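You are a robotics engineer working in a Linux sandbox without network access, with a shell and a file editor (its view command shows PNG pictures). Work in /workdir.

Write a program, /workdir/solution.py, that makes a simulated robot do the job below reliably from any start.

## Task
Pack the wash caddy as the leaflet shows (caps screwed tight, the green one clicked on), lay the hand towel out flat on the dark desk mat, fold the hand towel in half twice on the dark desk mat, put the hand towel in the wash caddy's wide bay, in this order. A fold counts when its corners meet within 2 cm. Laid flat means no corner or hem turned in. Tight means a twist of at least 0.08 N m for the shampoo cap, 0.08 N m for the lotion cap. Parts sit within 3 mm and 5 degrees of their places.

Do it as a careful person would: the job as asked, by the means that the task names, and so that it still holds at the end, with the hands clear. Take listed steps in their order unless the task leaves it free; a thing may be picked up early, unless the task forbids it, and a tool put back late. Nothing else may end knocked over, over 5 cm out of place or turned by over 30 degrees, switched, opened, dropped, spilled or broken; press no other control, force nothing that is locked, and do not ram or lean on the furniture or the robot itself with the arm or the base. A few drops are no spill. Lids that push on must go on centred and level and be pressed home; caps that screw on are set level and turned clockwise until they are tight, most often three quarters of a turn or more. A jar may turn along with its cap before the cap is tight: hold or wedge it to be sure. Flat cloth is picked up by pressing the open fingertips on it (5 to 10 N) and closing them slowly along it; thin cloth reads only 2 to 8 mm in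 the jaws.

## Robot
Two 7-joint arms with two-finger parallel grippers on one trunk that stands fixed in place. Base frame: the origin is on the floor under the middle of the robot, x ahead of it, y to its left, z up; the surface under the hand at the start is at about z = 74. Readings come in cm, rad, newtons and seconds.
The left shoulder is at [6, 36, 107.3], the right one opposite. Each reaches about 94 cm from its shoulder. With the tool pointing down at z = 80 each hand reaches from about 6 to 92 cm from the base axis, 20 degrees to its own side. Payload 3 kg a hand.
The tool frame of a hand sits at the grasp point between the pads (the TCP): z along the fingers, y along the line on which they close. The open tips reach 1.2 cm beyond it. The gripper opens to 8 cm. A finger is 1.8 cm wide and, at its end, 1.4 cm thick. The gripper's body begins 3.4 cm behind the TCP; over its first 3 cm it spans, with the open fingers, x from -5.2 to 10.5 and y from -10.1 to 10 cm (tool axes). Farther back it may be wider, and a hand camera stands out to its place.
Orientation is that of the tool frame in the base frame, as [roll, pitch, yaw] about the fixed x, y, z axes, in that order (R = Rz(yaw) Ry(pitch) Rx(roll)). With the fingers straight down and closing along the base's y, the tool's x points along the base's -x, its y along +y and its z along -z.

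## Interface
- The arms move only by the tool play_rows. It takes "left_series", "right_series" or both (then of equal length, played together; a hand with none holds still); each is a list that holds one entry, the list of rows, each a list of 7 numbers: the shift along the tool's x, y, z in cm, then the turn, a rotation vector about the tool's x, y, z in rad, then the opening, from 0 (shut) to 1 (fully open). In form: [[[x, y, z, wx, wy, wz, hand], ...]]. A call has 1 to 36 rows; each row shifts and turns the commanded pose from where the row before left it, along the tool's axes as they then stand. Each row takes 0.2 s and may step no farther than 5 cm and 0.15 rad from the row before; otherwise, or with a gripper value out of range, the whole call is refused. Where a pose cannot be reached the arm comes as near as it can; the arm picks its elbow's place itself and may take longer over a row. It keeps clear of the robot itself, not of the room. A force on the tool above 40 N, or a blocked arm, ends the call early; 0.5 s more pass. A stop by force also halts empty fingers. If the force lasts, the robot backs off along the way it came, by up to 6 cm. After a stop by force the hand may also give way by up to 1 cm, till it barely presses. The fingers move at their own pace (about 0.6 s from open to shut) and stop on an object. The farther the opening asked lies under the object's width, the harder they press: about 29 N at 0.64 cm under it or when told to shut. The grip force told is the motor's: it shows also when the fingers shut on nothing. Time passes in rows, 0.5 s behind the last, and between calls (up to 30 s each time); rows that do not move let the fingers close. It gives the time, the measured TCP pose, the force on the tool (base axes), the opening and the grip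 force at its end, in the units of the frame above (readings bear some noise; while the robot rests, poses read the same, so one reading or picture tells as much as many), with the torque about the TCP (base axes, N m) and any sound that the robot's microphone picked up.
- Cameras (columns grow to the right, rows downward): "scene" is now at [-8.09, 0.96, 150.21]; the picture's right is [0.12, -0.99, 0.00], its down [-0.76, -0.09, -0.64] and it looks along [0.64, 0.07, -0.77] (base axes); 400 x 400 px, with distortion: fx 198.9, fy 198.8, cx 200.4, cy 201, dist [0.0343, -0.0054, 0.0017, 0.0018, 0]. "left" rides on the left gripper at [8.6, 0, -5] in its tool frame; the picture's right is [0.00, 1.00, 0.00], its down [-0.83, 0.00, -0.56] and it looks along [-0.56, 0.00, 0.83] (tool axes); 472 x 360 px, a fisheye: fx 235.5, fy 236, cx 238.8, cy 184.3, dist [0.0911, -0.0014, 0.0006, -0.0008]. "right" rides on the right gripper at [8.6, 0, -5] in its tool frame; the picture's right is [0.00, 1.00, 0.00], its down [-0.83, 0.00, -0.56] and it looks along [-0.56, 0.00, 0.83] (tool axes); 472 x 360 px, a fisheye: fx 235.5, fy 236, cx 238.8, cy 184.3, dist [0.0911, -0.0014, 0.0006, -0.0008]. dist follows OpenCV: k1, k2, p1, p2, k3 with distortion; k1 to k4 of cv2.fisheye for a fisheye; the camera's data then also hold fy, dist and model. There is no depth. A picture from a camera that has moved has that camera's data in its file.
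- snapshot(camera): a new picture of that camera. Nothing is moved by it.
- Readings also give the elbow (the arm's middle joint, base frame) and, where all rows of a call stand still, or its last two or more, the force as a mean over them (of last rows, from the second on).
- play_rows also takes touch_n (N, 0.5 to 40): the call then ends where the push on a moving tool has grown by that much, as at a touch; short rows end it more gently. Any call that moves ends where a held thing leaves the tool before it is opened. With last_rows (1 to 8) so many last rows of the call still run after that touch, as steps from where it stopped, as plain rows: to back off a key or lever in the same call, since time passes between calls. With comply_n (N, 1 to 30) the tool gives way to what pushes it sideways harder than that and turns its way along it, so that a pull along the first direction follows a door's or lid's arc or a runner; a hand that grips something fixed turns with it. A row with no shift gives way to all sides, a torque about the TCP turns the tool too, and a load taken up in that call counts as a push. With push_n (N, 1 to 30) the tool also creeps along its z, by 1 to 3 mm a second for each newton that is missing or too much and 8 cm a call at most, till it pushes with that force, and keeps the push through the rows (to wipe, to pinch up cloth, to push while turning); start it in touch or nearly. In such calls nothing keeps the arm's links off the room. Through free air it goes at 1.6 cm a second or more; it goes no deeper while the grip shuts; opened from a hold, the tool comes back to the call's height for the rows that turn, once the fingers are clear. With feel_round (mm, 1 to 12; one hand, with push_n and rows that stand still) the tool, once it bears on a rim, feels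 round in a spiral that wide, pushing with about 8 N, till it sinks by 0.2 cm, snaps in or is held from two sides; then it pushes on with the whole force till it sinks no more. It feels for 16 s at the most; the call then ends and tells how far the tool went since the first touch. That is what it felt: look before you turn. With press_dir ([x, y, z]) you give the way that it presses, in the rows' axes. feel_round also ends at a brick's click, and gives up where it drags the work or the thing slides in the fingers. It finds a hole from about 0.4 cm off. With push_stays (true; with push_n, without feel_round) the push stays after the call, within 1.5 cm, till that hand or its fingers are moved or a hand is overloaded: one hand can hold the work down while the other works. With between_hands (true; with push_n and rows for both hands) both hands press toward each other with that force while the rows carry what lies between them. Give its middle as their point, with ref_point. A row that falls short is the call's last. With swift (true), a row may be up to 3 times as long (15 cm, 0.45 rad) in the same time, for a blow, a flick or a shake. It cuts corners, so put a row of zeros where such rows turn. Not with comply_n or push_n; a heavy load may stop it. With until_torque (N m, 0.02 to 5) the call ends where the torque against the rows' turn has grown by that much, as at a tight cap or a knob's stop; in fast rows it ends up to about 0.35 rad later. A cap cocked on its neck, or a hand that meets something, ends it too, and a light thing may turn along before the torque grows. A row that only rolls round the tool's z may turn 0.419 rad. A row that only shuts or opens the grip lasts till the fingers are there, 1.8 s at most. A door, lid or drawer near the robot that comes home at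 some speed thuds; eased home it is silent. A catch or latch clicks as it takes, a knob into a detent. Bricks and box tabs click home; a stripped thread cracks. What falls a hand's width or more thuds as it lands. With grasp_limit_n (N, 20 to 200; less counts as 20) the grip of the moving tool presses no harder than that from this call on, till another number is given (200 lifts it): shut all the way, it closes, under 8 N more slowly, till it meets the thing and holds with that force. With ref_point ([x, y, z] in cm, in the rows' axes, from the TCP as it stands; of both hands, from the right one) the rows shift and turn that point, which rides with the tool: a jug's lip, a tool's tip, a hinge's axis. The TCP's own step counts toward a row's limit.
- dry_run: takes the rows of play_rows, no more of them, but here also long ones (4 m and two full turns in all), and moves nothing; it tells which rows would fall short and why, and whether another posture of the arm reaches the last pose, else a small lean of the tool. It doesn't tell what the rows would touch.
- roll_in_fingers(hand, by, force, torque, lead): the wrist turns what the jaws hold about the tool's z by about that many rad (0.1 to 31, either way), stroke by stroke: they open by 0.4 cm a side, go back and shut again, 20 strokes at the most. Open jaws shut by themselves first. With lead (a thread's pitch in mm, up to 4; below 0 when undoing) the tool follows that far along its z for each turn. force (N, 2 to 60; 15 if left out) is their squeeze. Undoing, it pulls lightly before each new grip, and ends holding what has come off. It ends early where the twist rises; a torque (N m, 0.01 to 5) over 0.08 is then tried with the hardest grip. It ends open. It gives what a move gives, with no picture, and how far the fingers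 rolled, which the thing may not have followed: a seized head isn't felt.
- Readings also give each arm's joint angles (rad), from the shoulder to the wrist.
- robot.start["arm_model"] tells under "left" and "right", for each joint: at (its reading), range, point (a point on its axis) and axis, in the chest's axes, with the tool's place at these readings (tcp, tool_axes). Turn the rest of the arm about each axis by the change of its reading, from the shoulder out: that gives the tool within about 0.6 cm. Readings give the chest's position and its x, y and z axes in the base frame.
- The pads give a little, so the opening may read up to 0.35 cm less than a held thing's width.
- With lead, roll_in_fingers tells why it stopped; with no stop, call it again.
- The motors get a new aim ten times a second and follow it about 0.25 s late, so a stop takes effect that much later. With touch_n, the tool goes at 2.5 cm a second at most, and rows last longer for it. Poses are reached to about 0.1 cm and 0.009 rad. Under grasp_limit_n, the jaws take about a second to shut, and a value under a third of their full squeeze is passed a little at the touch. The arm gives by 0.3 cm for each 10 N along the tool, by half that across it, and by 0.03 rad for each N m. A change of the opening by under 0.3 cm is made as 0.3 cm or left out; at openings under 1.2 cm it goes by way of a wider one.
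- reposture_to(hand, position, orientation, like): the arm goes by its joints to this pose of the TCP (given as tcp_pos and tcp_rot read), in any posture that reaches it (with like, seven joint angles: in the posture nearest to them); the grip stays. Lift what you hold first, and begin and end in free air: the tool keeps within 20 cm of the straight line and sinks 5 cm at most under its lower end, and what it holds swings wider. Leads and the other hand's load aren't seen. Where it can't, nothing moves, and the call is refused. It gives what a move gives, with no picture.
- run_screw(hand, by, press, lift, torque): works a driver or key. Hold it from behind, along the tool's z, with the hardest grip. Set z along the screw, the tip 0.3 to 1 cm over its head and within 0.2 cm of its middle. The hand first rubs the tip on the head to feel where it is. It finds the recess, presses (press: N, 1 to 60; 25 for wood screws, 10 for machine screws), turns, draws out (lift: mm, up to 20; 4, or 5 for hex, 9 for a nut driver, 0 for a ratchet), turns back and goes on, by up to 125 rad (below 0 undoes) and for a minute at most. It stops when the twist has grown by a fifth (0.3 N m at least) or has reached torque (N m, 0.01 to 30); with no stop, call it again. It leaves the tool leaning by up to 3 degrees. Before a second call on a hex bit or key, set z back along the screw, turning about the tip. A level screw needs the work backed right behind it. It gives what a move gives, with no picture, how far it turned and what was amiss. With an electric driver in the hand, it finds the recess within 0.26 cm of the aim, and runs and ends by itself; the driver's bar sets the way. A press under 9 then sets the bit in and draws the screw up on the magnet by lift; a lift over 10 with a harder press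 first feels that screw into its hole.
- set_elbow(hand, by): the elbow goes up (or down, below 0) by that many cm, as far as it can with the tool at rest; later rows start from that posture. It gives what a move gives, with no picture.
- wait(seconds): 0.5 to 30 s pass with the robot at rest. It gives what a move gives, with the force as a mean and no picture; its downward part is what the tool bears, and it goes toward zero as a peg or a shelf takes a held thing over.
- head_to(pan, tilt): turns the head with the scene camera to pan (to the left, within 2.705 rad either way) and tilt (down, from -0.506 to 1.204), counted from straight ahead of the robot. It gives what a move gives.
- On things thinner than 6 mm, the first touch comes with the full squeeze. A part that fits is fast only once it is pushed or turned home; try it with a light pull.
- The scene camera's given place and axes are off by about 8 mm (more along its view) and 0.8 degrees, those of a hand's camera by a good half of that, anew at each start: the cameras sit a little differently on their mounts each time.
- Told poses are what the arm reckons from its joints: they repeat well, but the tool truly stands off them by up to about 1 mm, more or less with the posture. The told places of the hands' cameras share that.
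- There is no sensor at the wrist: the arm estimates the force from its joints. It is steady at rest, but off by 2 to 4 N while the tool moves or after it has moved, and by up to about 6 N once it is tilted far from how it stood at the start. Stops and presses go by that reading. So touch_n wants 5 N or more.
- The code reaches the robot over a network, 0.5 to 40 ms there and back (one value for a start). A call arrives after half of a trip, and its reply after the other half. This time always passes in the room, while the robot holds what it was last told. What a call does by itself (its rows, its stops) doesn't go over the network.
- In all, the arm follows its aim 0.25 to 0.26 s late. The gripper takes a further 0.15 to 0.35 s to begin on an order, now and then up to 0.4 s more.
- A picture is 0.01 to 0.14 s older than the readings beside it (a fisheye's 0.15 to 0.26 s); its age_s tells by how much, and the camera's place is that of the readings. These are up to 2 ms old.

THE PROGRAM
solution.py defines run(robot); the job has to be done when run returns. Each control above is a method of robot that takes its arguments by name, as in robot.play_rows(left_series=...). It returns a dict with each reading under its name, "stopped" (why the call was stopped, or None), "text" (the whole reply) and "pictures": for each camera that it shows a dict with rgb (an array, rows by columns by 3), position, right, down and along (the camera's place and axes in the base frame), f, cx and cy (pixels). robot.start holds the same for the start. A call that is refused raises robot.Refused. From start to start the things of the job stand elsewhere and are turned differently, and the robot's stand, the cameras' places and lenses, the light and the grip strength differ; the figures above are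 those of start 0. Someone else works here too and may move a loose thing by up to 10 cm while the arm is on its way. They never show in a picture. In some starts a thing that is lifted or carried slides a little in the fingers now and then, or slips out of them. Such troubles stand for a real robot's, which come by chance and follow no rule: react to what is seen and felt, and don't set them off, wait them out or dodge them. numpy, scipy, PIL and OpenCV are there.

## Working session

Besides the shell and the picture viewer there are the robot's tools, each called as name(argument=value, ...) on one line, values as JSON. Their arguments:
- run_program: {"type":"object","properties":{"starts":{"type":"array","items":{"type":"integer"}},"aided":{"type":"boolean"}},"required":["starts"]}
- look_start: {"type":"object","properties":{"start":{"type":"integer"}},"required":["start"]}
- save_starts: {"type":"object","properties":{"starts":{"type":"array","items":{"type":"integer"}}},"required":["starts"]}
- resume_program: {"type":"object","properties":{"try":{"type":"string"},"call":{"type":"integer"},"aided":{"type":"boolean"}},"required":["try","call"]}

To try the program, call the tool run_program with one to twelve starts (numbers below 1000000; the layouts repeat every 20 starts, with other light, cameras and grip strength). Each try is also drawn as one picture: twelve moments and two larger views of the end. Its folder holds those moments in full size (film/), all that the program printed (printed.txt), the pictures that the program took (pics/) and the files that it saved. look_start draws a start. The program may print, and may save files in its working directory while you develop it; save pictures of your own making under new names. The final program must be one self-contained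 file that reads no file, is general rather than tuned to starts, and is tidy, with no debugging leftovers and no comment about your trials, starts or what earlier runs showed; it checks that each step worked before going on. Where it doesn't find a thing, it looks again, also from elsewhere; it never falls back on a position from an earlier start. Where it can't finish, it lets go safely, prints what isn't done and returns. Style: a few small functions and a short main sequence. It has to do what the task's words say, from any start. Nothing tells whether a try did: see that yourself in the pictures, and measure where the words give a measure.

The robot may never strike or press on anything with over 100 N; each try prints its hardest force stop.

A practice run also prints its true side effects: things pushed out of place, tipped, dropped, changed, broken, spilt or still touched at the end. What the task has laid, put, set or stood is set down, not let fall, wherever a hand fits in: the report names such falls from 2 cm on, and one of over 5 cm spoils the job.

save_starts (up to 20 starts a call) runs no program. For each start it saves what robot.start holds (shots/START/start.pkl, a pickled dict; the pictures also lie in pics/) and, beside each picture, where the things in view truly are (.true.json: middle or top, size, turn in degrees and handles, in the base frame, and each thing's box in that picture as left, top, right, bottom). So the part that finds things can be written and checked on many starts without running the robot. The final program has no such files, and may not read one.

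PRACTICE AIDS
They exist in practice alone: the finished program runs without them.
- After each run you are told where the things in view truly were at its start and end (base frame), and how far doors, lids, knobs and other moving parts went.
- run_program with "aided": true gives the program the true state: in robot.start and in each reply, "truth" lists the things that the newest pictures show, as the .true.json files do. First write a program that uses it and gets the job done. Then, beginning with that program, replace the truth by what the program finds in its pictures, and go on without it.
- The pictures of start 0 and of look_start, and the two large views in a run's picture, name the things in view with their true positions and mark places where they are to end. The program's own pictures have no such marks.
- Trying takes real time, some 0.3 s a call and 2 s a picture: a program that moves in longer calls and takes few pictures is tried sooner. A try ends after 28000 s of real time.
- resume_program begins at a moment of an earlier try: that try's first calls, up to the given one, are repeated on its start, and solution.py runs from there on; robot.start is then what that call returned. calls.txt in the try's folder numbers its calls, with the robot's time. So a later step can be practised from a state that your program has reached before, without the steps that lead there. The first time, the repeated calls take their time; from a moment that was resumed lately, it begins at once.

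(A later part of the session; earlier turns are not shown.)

```bash
cd /workdir; cat dev/kitdo.py; cat dev/main.py; cat dev/xe.py; cat dev/xr.py; cat clean.py; cat var.sh
```

```text
# ---------------------------------------------------------------- packing the kit

PACKING_ORDER = [("bottle", "pink"), ("bottle", "green"), ("bottle", "blue"), ("cap", "pink"), ("cap", "blue"), ("cap", "green")]
WIDTH = {"bottle": 3.6, "cap": 2.9}
OFF_AXIS = {"bottle": 1.2, "cap": 0.4}  # a fallen thing is gripped this far above its axis
SELF_RIGHTING_TILTS = {"bottle": (0.1, 0.2), "cap": (0.2, 0.35, 0.5, 0.65, 0.75)}
OVER_KIT = TABLE + 13.5  # what passes at this height clears the tallest bottle
SURVEY_POSES = [(-4, -2, 23, 1.6), (-2, 0, 24, 0.0), (3, 3, 23, -1.3), (-5, 7, 18, -0.3), (-5, -7, 18, 0.3),
                (6, -3, 19, 1.7), (0, 0, 31, 0.8), (0, 0, 31, -0.7), (0, 0, 27, 2.2)]  # x, y, z, yaw about the kit


def find_with_head(rig, find):
    """What find makes of the scene camera's picture; it turns the head until there is something."""
    for pan in (None, 0.0, -0.5, 0.5):
        if pan is not None:
            rig.call("head_to", pan=pan, tilt=0.9)
        found = find(View(rig.picture("scene")))
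        if found is not None:
            return found
    raise Trouble("the head camera finds nothing")


def route(hand, goal, height):
    """The way to the goal: up to height, across and down."""
    height = max(height, goal[2])
    here = hand.pose
    return [hand.eased(shifted(here, z=max(height - here[2], 0))), hand.eased(shifted(goal, z=height - goal[2])), hand.eased(goal)]


def survey(hand, kit=None):
    """Finds the kit anew from several sides, and from further ones while a thing is missing.

    The first survey, with no kit yet, takes more views and also finds the camera's errors.
    """
    middle = kit["caddy"][:2] + [0, -8] if kit else find_with_head(hand.rig, kit_middle)
    views = []
    for x, y, z, yaw in SURVEY_POSES:
        views.append(hand.look(*route(hand, pose(middle + [x, y], TABLE + z, yaw, 0.25 * toward(yaw)), 0), opening=8))
        if len(views) < (3 if kit else 6):
            continue
        found = search_kit(views, middle, {})
        found = found and fit_kit(views, found, calibrate=not kit)
        if "caddy" in found and len(views) >= 6:
            found = with_fallen(views, middle, found)
        elif not all(stands(views, found, thing) for thing in PACKING_ORDER if "caddy" in found):
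            continue
        missing = [thing for thing in ["caddy", *PACKING_ORDER] if thing not in found or support(views, found, [thing]) < 0.35]
        log('SURVEY', [round(support(views, found, [thing]), 2) for thing in found])
        if not missing:
            return found
    raise Trouble(f"cannot find {missing}")


def recheck(view, kit, things):
    """Refines the things' places from a close view; they must not have moved."""
    fitted = fit_kit([view], kit)
    log('AIM', things, support([view], fitted, things), [(fitted[thing][:2] - kit[thing][:2]).round(2).tolist() for thing in things])
    if support([view], fitted, things) < 0.15:
        raise Trouble(f"{things[-1]} has moved")
    for thing in things:
        if norm(fitted[thing][:2] - kit[thing][:2]) < 0.3:
            kit[thing] = (kit[thing] + fitted[thing]) / 2


def hold(thing, place, yaw=0.0):
    """The pose in which the hand holds the thing when that stands at the place; a cap may be held at any yaw."""
    kind, colour = thing
    if kind == "bottle":
        yaw = wrap(place[3], np.pi / 2)
        return pose(place, place[2] + BOTTLE_HEIGHT[colour] - 3.0, yaw, 0.25 * toward(yaw))
    return pose(place, place[2] + 2.4, yaw, 0.25 * toward(yaw)) if colour == "green" else pose(place, place[2] + 1.7, yaw)


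def close_on(hand, thing, grasp, slack=0.35):
    if hand.touch(grasp, 8) > grasp[2] + 0.5:
        raise Trouble(f"something is in the way of {thing}")
    hand.grip(0)
    if abs(hand.gap - WIDTH[thing[0]]) > slack:
        raise Trouble(f"the grip missed {thing}")


def grip_part(hand, kit, thing):
    """Takes hold of an upright thing; gives the pose of the grip and the view from above it."""
    clearance = 7.0 if thing[0] == "bottle" else 6.0
    roomy = kit[thing][2] > CADDY_RIM or (thing[1] == "green" and kit["caddy"][1] - kit[thing][1] > 13.5)
    yaw = 0.0 if roomy else 1.1  # a slanted hand fits between the caddy and the leaflet
    hover = shifted(hold(thing, kit[thing], yaw), z=clearance)
    view = hand.look(*route(hand, hover, OVER_KIT + TIP), opening=WIDTH[thing[0]] + 2.6)
    recheck(view, kit, [thing])
    grasp = hold(thing, kit[thing], yaw)
    hand.go(hand.eased(shifted(grasp, z=clearance - 2)))
    close_on(hand, thing, grasp)
    return grasp, view


def ease_in(hand, goal, below):
    """Lowers what the hand holds toward the goal and coaxes it past a rim; tells whether the hand came below that height."""
    return hand.touch(goal) < below or hand.press(10, 6) < below or hand.press(8, 5, feel_round=3) < below


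def insert_bottle(hand, kit, thing):
    seat = hold(thing, socket(kit, thing[1]))
    hand.go(*route(hand, shifted(seat, z=5.5), OVER_KIT + seat[2] - CADDY_FLOOR))
    spy(hand, 'over socket', thing, seat)
    if not ease_in(hand, shifted(seat, z=-0.8), seat[2] + 2.5):
        raise Trouble(f"{thing} does not go into its socket")
    if hand.pose[2] > seat[2] + 0.3:
        hand.press(10, 8)


def slide_in_fingers(view, hand, thing, height):
    """How far a cap that was gripped this high above its rim has since slid down."""
    def seen(slide):
        return support([view], {thing: pose(hand.pose, hand.pose[2] - height - slide)}, [thing], 5)

    slides = np.arange(-0.3, 1.3, 0.05)
    scores = np.array([seen(slide) for slide in slides])
    log('SLIDE', np.median(slides[scores >= scores.max() - 0.03]), scores.round(1))
    return np.median(slides[scores >= scores.max() - 0.03])


def put_cap_on(hand, kit, thing):
    """Sets the cap level on its bottle's neck."""
    colour = thing[1]
    rim, neck = CADDY_FLOOR + CAP_HOME[colour], BOTTLE_HEIGHT[colour] - CAP_HOME[colour]
    home = hold(thing, pose(kit["bottle", colour], rim))
    view = hand.look(*route(hand, shifted(home, z=neck + 3.5), OVER_KIT + home[2] - rim))
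    recheck(view, kit, ["caddy", ("bottle", colour)])
    home[:3] = *kit["bottle", colour][:2], home[2] + slide_in_fingers(view, hand, thing, home[2] - rim)
    for offset in ((0, 0), (0.2, 0), (-0.2, 0)):
        hand.go(shifted(home, offset, neck + 0.7), step=2.0)
        spy(hand, 'over neck', thing, home)
        if ease_in(hand, shifted(home, offset, -1.0), home[2] + 1.1):
            break
    if not -0.7 < hand.pose[2] - home[2] < 1.1:
        raise Trouble(f"{thing} does not sit on its neck")


def screw_tight(hand):
    for _ in range(3):
        reply = hand.rig.call("roll_in_fingers", hand=hand.name, by=16, force=20, torque=0.15, lead=3)
        if "rose to the torque" in reply["text"]:
            return
        if "nothing" in reply["text"]:
            break
    raise Trouble("the cap did not come tight")


def square_up(hand, kit, colour):
    """Tightening twists the bottle in its socket; the flat pads turn it back."""
    grasp = shifted(hold(("bottle", colour), pose(hand.pose, CADDY_FLOOR, kit["caddy"][3])), z=1.1)
    hand.withdraw(grasp[2] + 5)
    hand.go(shifted(grasp, z=5), opening=6.2)
    if hand.touch(grasp, 8) < grasp[2] + 0.5:
        hand.grip(0)


@contextmanager
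def lifted(hand, grasp):
    """Lifts the gripped thing; in case of trouble it is put back where it was."""
    hand.go(shifted(grasp, z=1.5), step=1.0)
    try:
        yield
    except Trouble:
        if hand.holds and hand.gap > 2.5:
            hand.go(*route(hand, shifted(grasp, z=3), OVER_KIT + grasp[2] - TABLE))
            hand.touch(shifted(grasp, z=-0.5))
        raise


def in_bay(kit, height, yaw, lean):
    return pose(placed([2, 13.25, 0], kit["caddy"]), CADDY_FLOOR + height, yaw, lean * toward(yaw))


def put_down(hand, goal):
    """Carries the gripped thing to about that pose, lowers it until it rests and backs the hand off it."""
    high = OVER_KIT + 9
    hand.go(*route(hand, pose(goal, high, goal[3]), high), *(hand.eased(shifted(goal, z=by)) for by in (high - goal[2], 3)))
    hand.touch(hand.eased(shifted(goal, z=-1.5)))
    hand.grip(7)
    hand.go(hand.eased(shifted(hand.pose, 2 * goal[4:], 7)), step=2)


def obstacles(kit):
    """Points of what the hand must keep off: the kit, the caddy's rim and the leaflet, wall and table around it."""
    rim = level(np.vstack([np.linspace(a, b, 20) for a, b in combinations(product((-13.5, 13.5), (-4.7, 4.7)), 2)]), 4.1)
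    leaflet = [(18 + 0.36 * z, y, z) for y, z in product(range(-11, 12), range(26))]
    wall = list(product(range(-30, 30), [-35.5], range(0, 26, 2)))
    table = level(grid((0, -10), 35, 1.0), -0.3).reshape(-1, 3)
    room = placed(np.vstack([rim, leaflet, wall, table]), kit["caddy"])
    return np.vstack([room, *(placed(solid.points, kit[solid.thing]) for solid in SOLIDS if solid.thing in kit)])


def has_room(p, points):
    """Whether the fingers, the hand's body and its camera can come down to pose p between these points."""
    x, y, z = ((points - p[:3]) @ tool_axes(p)).T
    fingers = (np.abs(x) < 1.1) & (np.abs(np.abs(y) - 3.4) < 0.9) & (z < TIP + 0.1)
    body = ((np.abs(x) < 3.5) & (np.abs(y) < 10.3)) | ((np.abs(x - 2.6) < 8.0) & (np.abs(y) < 3.5))
    return not np.any(fingers | (body & (z < -3.2)))


def fallen_grip(hand, kit, thing):
    """The plainest grip with room across a fallen thing, or None: its pose, height on the thing, side and pitch.

    With side 1 the camera is over the thing's top; the pitch leans the wrist toward the top.
    """
    points = obstacles(kit)
    heights = (7.3, 4.4, 1.8) if thing[0] == "bottle" else (CAP_HEIGHT[thing[1]] - 0.9,)
    choices = product(heights, (1, -1), (0.1, 0.3, 0.6), (0, 0.2, -0.2, 0.35, -0.35), (0, 0.25, -0.25, 0.45, -0.45))
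    for height, side, pitch, roll, skew in sorted(choices, key=lambda c: (c[:2] != (heights[0], 1)) / 2 + np.abs(c[2:]).sum()):
        point, topward = placed([0, 0, height], kit[thing]), toward(heading(kit[thing][4:]) + skew)
        yaw = np.mean(hand.yaws(point))
        grasp = pose(point, point[2], yaw + wrap(heading(-side * topward) - yaw), pitch * topward + roll * left_of(topward))
        grasp[:3] -= OFF_AXIS[thing[0]] * tool_axes(grasp)[:, 2]
        if hand.reaches(grasp) and has_room(grasp, points):
            return grasp, height, side, pitch


def raised_pose(hand, kit, thing, height, side, pitch):
    """Where the hand is to stand the gripped thing in the bay; if this grip can't, it lays it there for a better one."""
    kind, slant = thing[0], norm(kit[thing][4:]) - pitch
    points = obstacles({other: place for other, place in kit.items() if other != thing})
    for tilt in SELF_RIGHTING_TILTS[kind]:
        lean = side * (slant - tilt)
        goal = in_bay(kit, height * np.cos(tilt) + WIDTH[kind] / 2 * np.sin(tilt) + OFF_AXIS[kind] * np.cos(lean), np.pi / 2, lean)
        if lean < 1.42 and has_room(goal, points) and hand.gap < WIDTH[kind] + 0.2:
            return goal
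    return in_bay(kit, WIDTH[kind] / 2 + OFF_AXIS[kind], 0.0, side * (slant - np.pi / 2))


def raise_fallen(hand, kit, thing):
    if not (grip := fallen_grip(hand, kit, thing)):
        raise Trouble(f"there is no room to grip the fallen {thing}")
    grasp, *manner = grip
    log('RAISE', grasp, manner)
    other = hand.rig.left
    other.go(*route(other, pose((45, kit["caddy"][1] + 75), TABLE + 32), 0))
    hover = np.r_[grasp[:3] - 7 * tool_axes(grasp)[:, 2], grasp[3:]]
    recheck(hand.look(*route(hand, hover, OVER_KIT + TIP), opening=5.5), kit, [thing])
    close_on(hand, thing, grasp, 0.8)
    with lifted(hand, grasp):
        log('GOAL', raised_pose(hand, kit, thing, *manner))
        put_down(hand, raised_pose(hand, kit, thing, *manner))


def pack_part(hand, kit, thing):
    """Puts a bottle in its socket, or a cap on its bottle and makes it fast."""
    snaps, resting = hand.rig.snaps, kit[thing][2] > CADDY_RIM
    grasp, view = grip_part(hand, kit, thing)
    if resting:
        ease_in(hand, shifted(grasp, z=-2), grasp[2] - kit[thing][2] + CADDY_FLOOR + CAP_HOME[thing[1]] + 1.1)
    else:
        with lifted(hand, grasp):
            if thing[0] == "cap":
                put_cap_on(hand, kit, thing)
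            elif shows_label(view, kit, thing):
                insert_bottle(hand, kit, thing)
            else:
                put_down(hand, in_bay(kit, grasp[2] - kit[thing][2], np.pi / 2, 0.25))  # a quarter turn brings on the next side
    if thing == ("cap", "green"):
        hand.press(30 if resting else 25, 12)
        if hand.rig.snaps == snaps and not resting:
            raise Trouble("the green cap did not click")
    elif thing[0] == "cap":
        screw_tight(hand)
        square_up(hand, kit, thing[1])


def next_part(hand, kit, loose):
    """What to pack next, or None; bottles go before caps, and of each those that are in the way go first."""
    todo = [thing for thing in PACKING_ORDER if thing in loose or not is_home(kit, thing)]

    def rank(thing):
        if kit[thing][1] > kit["caddy"][1] + 4:
            return 0
        if has_fallen(kit[thing]):
            return 1 if fallen_grip(hand, kit, thing) else 4
        return 2 if thing[1] == "green" and norm(kit[thing][:2] - kit[todo[0]][:2]) < 7.5 else 3

    return min(todo, key=lambda thing: (thing[0] == "cap", rank(thing)), default=None)


def pack_caddy(rig):
    hand, loose = rig.right, {thing for thing in PACKING_ORDER if thing[0] == "cap"}
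    kit = survey(hand)
    for _ in range(20):
        spy_kit(hand, kit)
        thing = next_part(hand, kit, loose)
        if thing is None:
            return kit
        try:
            if has_fallen(kit[thing]):
                raise_fallen(hand, kit, thing)
            else:
                pack_part(hand, kit, thing)
                loose.discard(thing)
        except Trouble as trouble:
            print("trying again:", trouble); log('TROUBLE', trouble)
        hand.withdraw(OVER_KIT + 3)
        kit = survey(hand, kit)
    raise Trouble(f"{thing} could not be packed")
# ---------------------------------------------------------------- the job

def run(robot):
    rig = Rig(robot)
    undone = ["packing the caddy", "folding the towel and putting it in the bay"]
    try:
        kit = pack_caddy(rig)
        undone.pop(0)
        stow_towel(rig, kit)
    except Trouble as trouble:
        print(f"Not done: {', '.join(undone)} ({trouble})"); log('GIVE UP', trouble)
    for hand in (rig.left, rig.right):
        with suppress(Trouble):
            hand.withdraw(TABLE + 28)
def drop(hand, kit, thing, rng):
    grasp, _ = grip_part(hand, kit, thing)
    hand.go(shifted(grasp, z=1.5), step=1.0)
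    h = rng.uniform(4, 11); d = rng.uniform(0, 5) * toward(rng.uniform(0.3, 2.8))
    if thing[0] == 'bottle':
        tilt = pose((0, 0), 0, rng.uniform(-.5, .5), rng.uniform(0.3, 0.5) * toward(rng.uniform(-3.14, 3.14)))
    else:
        tilt = pose((0, 0), 0, 0, rng.uniform(0.0, 0.1) * toward(rng.uniform(-3.14, 3.14)))
    hand.go(shifted(grasp, z=h))
    hand.go(shifted(grasp, d * (h > 10), h) + tilt)
    log('DROP', thing, h, tilt)
    hand.grip(7)
    hand.withdraw(OVER_KIT + 3)
_next_part = next_part
_n = [0]
def next_part(hand, kit, loose):
    _n[0] += 1
    if _n[0] > 9: return None
    thing = _next_part(hand, kit, loose)
    log('NEXT', thing, kit.get(thing), [(t['name'], t['centre'], t.get('yaw'), t.get('tilt')) for t in hand.rig.robot.truth.values() if 'bottle' in t['name']])
    if thing and has_fallen(kit[thing]) and not fallen_grip(hand, kit, thing): return log('NO ROOM')
    return thing if thing and thing[0] == 'bottle' else None
_call = Rig.call
def call(self, control, **a):
    r = _call(self, control, **a)
    if 'out of reach' in r['text']: _n[0] += 3
    return r
Rig.call = call
def run(robot):
    rig = Rig(Spy(robot)); hand = rig.right
    n = layout(robot); rng = np.random.default_rng(n + 300)
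    kit = survey(hand)
    for thing in PACKING_ORDER[:n % 3]:
        pack_part(hand, kit, thing); hand.withdraw(OVER_KIT + 3)
        kit[thing] = socket(kit, thing[1])
    drop(hand, kit, PACKING_ORDER[n % 3], rng)
    log('RESUME', rig.robot.n)
    try:
        pack_caddy(rig)
    except Trouble as t:
        log('GIVE UP', t); print('give up', t)
_next_part = next_part
_n = [0]
def next_part(hand, kit, loose):
    _n[0] += 1
    if _n[0] > 6: return None
    thing = _next_part(hand, kit, loose)
    log('NEXT', thing, kit.get(thing), [(t['name'], t['centre'], t.get('yaw'), t.get('tilt')) for t in hand.rig.robot.truth.values() if 'bottle' in t['name']])
    if thing and has_fallen(kit[thing]) and not fallen_grip(hand, kit, thing): return log('NO ROOM')
    return thing if thing and thing[0] == 'bottle' else None
_call = Rig.call
def call(self, control, **a):
    r = _call(self, control, **a)
    if 'out of reach' in r['text']: _n[0] += 3
    return r
Rig.call = call
def run(robot):
    rig = Rig(Spy(robot))
    try:
        if rig.right.pose[2] < TABLE + 16: rig.right.withdraw(OVER_KIT + 3)
        pack_caddy(rig)
    except Trouble as t:
        log('GIVE UP', t); print('give up', t)
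# builds the final solution.py from dev/ without the debugging hooks
import re, ast, collections
src='\n\n'.join(open(f'/workdir/dev/{n}.py').read().strip('\n')+'\n' for n in 'base kitsee kitdo towelsee toweldo main'.split())
out=[]
for l in src.split('\n'):
    if re.match(r'\s*(log|spy\w*|bay_looks)\(',l): continue
    out.append(re.sub(r'; log\(.*\)$','',l).rstrip())
src='\n'.join(out)
assert not re.search(r'\b(log|spy\w*|truth|VARIANT)\b',src)
open('/workdir/solution.py','w').write(src)
t=ast.parse(src)
loads=collections.Counter(n.id for n in ast.walk(t) if isinstance(n,ast.Name) and isinstance(n.ctx,ast.Load))+collections.Counter(n.attr for n in ast.walk(t) if isinstance(n,ast.Attribute) and isinstance(n.ctx,ast.Load))
for n in ast.walk(t):
    if isinstance(n,(ast.FunctionDef,ast.ClassDef)) and not loads[n.name] and n.name not in('run','__init__'): print('unused',n.name)
    if isinstance(n,ast.alias) and not loads[n.asname or n.name]: print('unused import',n.name)
    if isinstance(n,ast.FunctionDef):
        ld={x.id for x in ast.walk(n) if isinstance(x,ast.Name) and isinstance(x.ctx,ast.Load)}
        for x in ast.walk(n):
            v=x.id if isinstance(x,ast.Name) and isinstance(x.ctx,ast.Store) else x.arg if isinstance(x,ast.arg) else None
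            if v and v not in ld and v not in('_','self'): print('unused var',n.name,v)
for n in t.body:
    if isinstance(n,ast.Assign):
        for x in ast.walk(n):
            if isinstance(x,ast.Name) and isinstance(x.ctx,ast.Store) and not loads[x.id]: print('unused const',x.id)
print(len(out),'lines; longest',max(map(len,out)))
#!/bin/bash
# var.sh 'dict' files...
v="$1"; shift; python3 build.py "$@"; python3 - "$v" <<'P'
import sys; s=open('/workdir/solution.py').read().replace('VARIANT',sys.argv[1]); open('/workdir/solution.py','w').write(s)
P
date
```

```bash
cd /workdir; cat dev/dbg.py; cat dev/xd.py; cat rl.sh; cat dev/towelsee.py
```

```text
import time as _time, json as _json
_LOG = []
def log(*a):
    s = ' '.join(str(np.round(x, 2).tolist()) if isinstance(x, (np.ndarray, float, np.floating)) else str(x) for x in a)
    with open('log.txt', 'a') as f: f.write(s + '\n')
_LAY = LAYOUTS
def layout(robot):
    return int(np.argmin([np.abs(np.array(l) - robot.start['left_tcp_pos']).sum() for l in _LAY]))
class Spy:
    def __init__(s, r): s._r = r; s.start = r.start; s.Refused = r.Refused; s.n = 0; s.t0 = _time.time(); s.truth = {t['name']: t for t in r.start.get('truth', [])}
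    def __getattr__(s, name):
        def f(**kw):
            r = getattr(s._r, name)(**kw); s.n += 1
            if name == "snapshot":
                s.truth.update({t['name']: t for t in r.get('truth', [])}); log(f'  #{s.n} snap', kw['camera']); return r
            hs = [h for h in ('left', 'right') if h + '_series' in kw or kw.get('hand') == h]
            o = {k: (np.round(v, 2).tolist() if not isinstance(v, str) else v) for k, v in kw.items() if not k.endswith('series') and k != 'hand'}
            if 't' not in r: log(f'  #{s.n}', name, r['text']); return r
            known = tuple(['t:', 'left_', 'right_', 'chest', 'head', 'left joints', 'right joints'])
            extra = [l for l in r['text'].split('\n') if not l.startswith(known)]
            log(f'  #{s.n} t={r["t"]} r={_time.time()-s.t0:.0f}', '' if name == 'play_rows' else name, o or '', *[f'{h[0]}:p{r[h+"_tcp_pos"]} F{r[h+"_ft_force"]} g{r[h+"_finger_gap"]} q{np.round(r[h+"_joint angles"],1).tolist()}' for h in hs], *[e[:300] for e in extra])
            return r
        return f
NAMES={('bottle','pink'):'shampoo bottle',('bottle','green'):'mist bottle',('bottle','blue'):'lotion bottle',('cap','pink'):'shampoo cap',('cap','green'):'mist cap',('cap','blue'):'lotion cap'}
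def spy_kit(hand, kit):
    T = hand.rig.robot.truth; out = {}
    for k, v in kit.items():
        n = 'wash caddy' if k == 'caddy' else NAMES[k]
        t = np.zeros(2) if n not in T else np.array(T[n]['centre'][:2]) + ([0, -9.75] if k == 'caddy' else 0)
        out[k if k == 'caddy' else k[0][0] + k[1][0]] = np.r_[v[:2] - t, v[2:3 if k[0] == 'cap' else 4]].round(2).tolist()
    log('KIT', out, hand.mount.round(3).tolist())
def spy(hand, what, thing, p):
    T = hand.rig.robot.truth
    if T:
        hand.rig.robot.snapshot(camera=hand.name); log('SPY', what, thing, p, T[NAMES[thing]]['centre'], T[NAMES['bottle', thing[1]]]['centre'])
def draw(v,T,c,r=34,px=0.25):
    g=grid(c,r,px); im=np.stack([np.nan_to_num(v.at(v.rgb[...,k],level(g,74.3))) for k in (2,1,0)],-1); im=np.uint8(np.clip(im[::-1,::-1],0,255)).copy()
    P=lambda p:(int(len(g)-1-(p[1]-g[0,0,1])/px),int(len(g)-1-(p[0]-g[0,0,0])/px))
    if T is None: return im
    im[T.at(T.lines,g)[::-1,::-1]>0.06]=(255,0,0)
    for t in T.tips: cv2.circle(im,P(t.point),4,(0,255,0) if t.square else (0,0,255),1); cv2.line(im,P(t.point),P(t.point+3*t.inward),(255,255,255),1)
    for a,b in combinations(T.tips,2):
        d=norm(a.point-b.point)
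        if 34<d<44.5 and T.edge_between(a.point,b.point)>0.45: cv2.putText(im,f'{d:.0f}/{T.edge_between(a.point,b.point):.2f}',P((a.point+b.point)/2+[0,8]),0,.4,(255,255,0),1)
    cv2.putText(im,f'{T.spread:.2f} {T.size().round(1)} c{T.creases(1.0):.1f} {T.creases(2.2):.1f}',(4,len(g)-6),0,.45,(255,255,255),1)
    return im
_NT = [0]
def spy_towel(rig, view, towel, desk):
    _NT[0] += 1
    c = desk.caddy + [0, 30.5] if towel.middle[1] > desk.caddy[1] else towel.middle
    cv2.imwrite(f'top{_NT[0]:02d}.png', draw(view, towel, c))
    t = rig.robot.truth.get('hand towel', {})
    log('LEAF', rig.robot.truth.get('wash caddy leaflet', {}).get('centre'), rig.robot.truth.get('wash caddy', {}).get('centre'))
    log('TOP', _NT[0], round(towel.spread, 2), [(x.point.round(1).tolist(), int(x.square)) for x in towel.tips], t.get('own_corners'), t.get('lies_open'))
def spy_cloth(tag, *hands):
    for h in hands:
        if h.rig.robot.truth: h.rig.robot.snapshot(camera=h.name)
    log(tag, [h.pose.round(2).tolist() for h in hands], hands[0].rig.robot.truth.get('hand towel', {}).get('own_corners'))

def bay_looks(hand, bay):
    if not hand.rig.robot.truth: return
    for yaw, lean, dz in ((-1.2, 0.59, 14), (0.5, 0.1, 12)):
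        p = pose((0, 0), 0, yaw, lean * toward(yaw))
        p[:3] = np.r_[bay - [10.5, 7.5], TABLE + 2] - tool_axes(p) @ (np.array([8.6, 0, -5]) + (dz + 9) * np.array([-0.56, 0, 0.83]))
        p[2] = max(p[2], TABLE + 17)
        with suppress(Trouble):
            hand.look(*route(hand, p, 0), opening=8)
            log('CLOOK', 'bay', hand.rig.robot.truth.get('hand towel', {}).get('own_corners'))
def drop(hand, kit, thing, rng):
    grasp = grip_part(hand, kit, thing)
    hand.go(shifted(grasp, z=1.5), step=1.0)
    h = rng.uniform(5, 12); d = rng.uniform(0, 5) * toward(rng.uniform(0.3, 2.8))
    if thing[0] == 'bottle':
        tilt = pose((0, 0), 0, rng.uniform(-.5, .5), rng.uniform(0.2, 0.45) * toward(rng.uniform(-3.14, 3.14)))
    else:
        tilt = pose((0, 0), 0, 0, rng.uniform(0.0, 0.1) * toward(rng.uniform(-3.14, 3.14)))
    hand.go(shifted(grasp, z=h))
    hand.go(shifted(grasp, d * (h > 10), h) + tilt)
    log('DROP', thing, h, tilt)
    hand.grip(7)
    hand.withdraw(OVER_KIT + 3)
def nine(hand, kit):
    middle = kit["caddy"][:2] + [0, -8]
    for x, y, z, yaw in SURVEY_POSES:
        hand.look(*route(hand, pose(middle + [x, y], TABLE + z, yaw, 0.25 * toward(yaw)), 0), opening=8)
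    log('NINE', hand.mount.round(4).tolist(), {k: v for k, v in hand.rig.robot.truth.items() if k in NAMES.values()})
def run(robot):
    rig = Rig(Spy(robot)); hand = rig.right
    n = layout(robot); rng = np.random.default_rng(n + 100)
    kit = survey(hand)
    for thing in PACKING_ORDER[:n % 3]:
        pack_part(hand, kit, thing); hand.withdraw(OVER_KIT + 3)
        kit[thing] = np.r_[socket(kit, thing[1]), 0]
    drop(hand, kit, PACKING_ORDER[n % 3], rng)
    log('RESUME', rig.robot.n)
    nine(hand, kit)
    for thing in PACKING_ORDER[3:]:
        try: drop(hand, kit, thing, rng)
        except Trouble as t: log('TROUBLE', t); hand.withdraw(OVER_KIT + 3)
    log('RESUME2', rig.robot.n)
    nine(hand, kit)
#!/bin/bash
# rl.sh dir : condensed recovery log
grep -vE " snap |SURVEY|KIT|g7\.9|g8\.0|^AIM" $1/log.txt | sed -E "s/np.float64//g; s/, \('bottle tray.*//; s/ r=[0-9]+ +/ /" | cut -c1-${2:-230}
# ---------------------------------------------------------------- finding the mat and the towel

LONG, SHORT = 41.7, 27.5  # the towel's sides
CELL = 0.2  # the spacing of a view from above

Tip = namedtuple("Tip", "point inward angle square")  # square: a clean corner of the cloth


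def towel_middle(view):
    places = grid((60, 10), 60, 1.0)
    cloth = share_seen([view], [view.mask("orange")], places, [TABLE + 2])
    lit = np.nan_to_num(view.at(view.hsv[..., 2], level(places, TABLE + 2)))
    score, middle = peak(gaussian_filter(cloth * lit, 5), places)
    return middle if score > 0.2 * np.median(view.hsv[..., 2]) else None


def rough_mat_corner(view, middle):
    """The mat's near left corner: where it first turns bright on the way out from the towel."""
    steps, across = np.arange(0, 55, 0.25), np.arange(-14, 14, 1.0)
    corner = []
    for way in np.array([(-1, 0), (0, 1)]):
        points = level(middle + steps[:, None, None] * way + across[:, None] * left_of(way), TABLE)
        light = np.median(np.nan_to_num(view.at(view.rgb[..., 2], points)), axis=1)
        rise = light[6:] - light[:-6]
        if rise.max() < 0.3 * np.median(light[:60]):
            raise Trouble("cannot see the edge of the mat")
        corner.append(middle + steps[3 + np.argmax(rise)] * way)
    return np.array([corner[0][0], corner[1][1]])


def fit_mat(views, corner):
    """Fits the mat's near and left edges, and the camera's errors with them; gives their corner."""
    edge = np.array([(0, -y, 0) for y in range(2, 60)] + [(x, 0, 0) for x in range(2, 38)], float)
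    outward = np.where(edge[:, :1] > 0, (0, 1, 0), (-1, 0, 0))
    start = values = np.r_[views[0].mount, pose(corner, TABLE)]

    def misfit(values):
        return np.concatenate([np.sum((view.project(placed(points, values[8:]), values[:8]) - edges) * normals, axis=1)
                               for view, points, normals, edges in marks])

    for width in (20, 12, 6, 3):
        marks = []
        for view in views:
            here, out, along = (view.project(placed(edge + 0.1 * way, values[8:])) for way in (0, outward, np.cross(outward, (0, 0, 1))))
            normals = left_of(unit(along - here))
            normals *= np.sign(np.sum(normals * (out - here), axis=1))[:, None]
            edges, found = colour_edges(view, "dark", here, normals, width)
            marks.append((view, edge[found], normals[found], edges[found]))
        values = robust_fit(misfit, values, start, np.r_[MOUNT_SLACK, pose((2, 2), 0, 0.05)], width / 6)
        views[0].mount[:] = values[:8]
    return values[8:10]


class Towel:
    """The towel as a view from above shows it within a box of the table: outline, tips and dark lines."""

    def __init__(self, view, low, high, height=TABLE + 0.3):
        self.places = places = grid((low + high) / 2, np.max(high - low) / 2, CELL)
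        self.origin = places[0, 0]
        orange, hue, light = (np.nan_to_num(view.at(image, level(places, height)))
                              for image in (view.contrast("orange"), view.mask("orange"), view.rgb[..., 0]))
        inside = (hue > 0.5) & np.all((places > low) & (places < high), axis=-1)
        if inside.sum() * CELL ** 2 < 60:
            raise Trouble("cannot see the towel")
        cloth = np.uint8(inside & (orange > 0.4 * np.median(orange[inside])))
        contour = max(cv2.findContours(cloth, cv2.RETR_EXTERNAL, cv2.CHAIN_APPROX_NONE)[0], key=cv2.contourArea)
        cloth = cv2.fillPoly(np.zeros_like(cloth), [contour], 1)
        self.depth = cv2.distanceTransform(cloth, cv2.DIST_L2, 5) * CELL - cv2.distanceTransform(1 - cloth, cv2.DIST_L2, 5) * CELL
        self.spread = cloth.sum() * CELL ** 2 / (LONG * SHORT)
        self.middle = places[cloth > 0].mean(axis=0)
        light = gaussian_filter(light, 0.8)
        self.lines = (1 - light / np.maximum(cv2.morphologyEx(light, cv2.MORPH_CLOSE, np.ones((9, 9))), 1)) * (self.depth > 0.7)
        self.outline = self.even(self.origin + gaussian_filter(contour[:, 0, ::-1] * CELL, (1, 0), mode="wrap"))
        self.tips = list(self.find_tips())

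    @staticmethod
    def even(ring):
        """The ring, anticlockwise and in steps of one cell."""
        ring = ring if cv2.contourArea(np.float32(ring), oriented=True) > 0 else ring[::-1]
        run = np.r_[0, np.cumsum(norm(np.diff(ring, axis=0)))]
        return np.transpose([np.interp(np.arange(0, run[-1], CELL), run, axis) for axis in ring.T])

    def find_tips(self, reach=20):
        ring = self.outline
        back, ahead = unit(np.roll(ring, reach, axis=0) - ring), unit(np.roll(ring, -reach, axis=0) - ring)
        angles = (heading(back.T) - heading(ahead.T)) % (2 * np.pi)
        for i in np.flatnonzero((angles == minimum_filter1d(angles, 2 * reach, mode="wrap")) & (angles < 2.3)):
            (a, b), (c, d) = (ring.take(i + side * np.array([9, 30]), axis=0, mode="wrap") for side in (-1, 1))
            square = abs(unit(b - a) @ unit(d - c)) < 0.3
            apex = a + (b - a) * (left_of(d - c) @ (c - a)) / (left_of(d - c) @ (b - a)) if square else ring[i]
            square = square and norm(apex - ring[i]) < 0.9
            yield Tip(apex if square else ring[i], unit(back[i] + ahead[i]), angles[i], square)

    def at(self, image, points):
        return np.nan_to_num(sample(image, (points - self.origin)[..., ::-1] / CELL), nan=-1)

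    def edge_between(self, a, b):
        """The share of the way from a to b along which an edge of the cloth shows, outlined or as a dark line."""
        points = np.linspace(a, b, 80)[6:-6, None] + np.arange(-1.4, 1.5, CELL)[:, None] * left_of(unit(b - a))
        line = uniform_filter(self.at(self.lines, points), (5, 1)).max(axis=1) > 0.035
        depth = self.at(self.depth, points)
        return np.mean(line | ((depth.min(axis=1) < 0) & (depth.max(axis=1) > 0)))

    def creases(self, margin, where=True):
        """The area of the dark lines farther than margin from the outline."""
        return np.sum((self.lines > 0.06) & (self.depth > margin) & where) * CELL ** 2

    def size(self):
        return np.sort(cv2.minAreaRect(np.float32(self.outline))[1])
```

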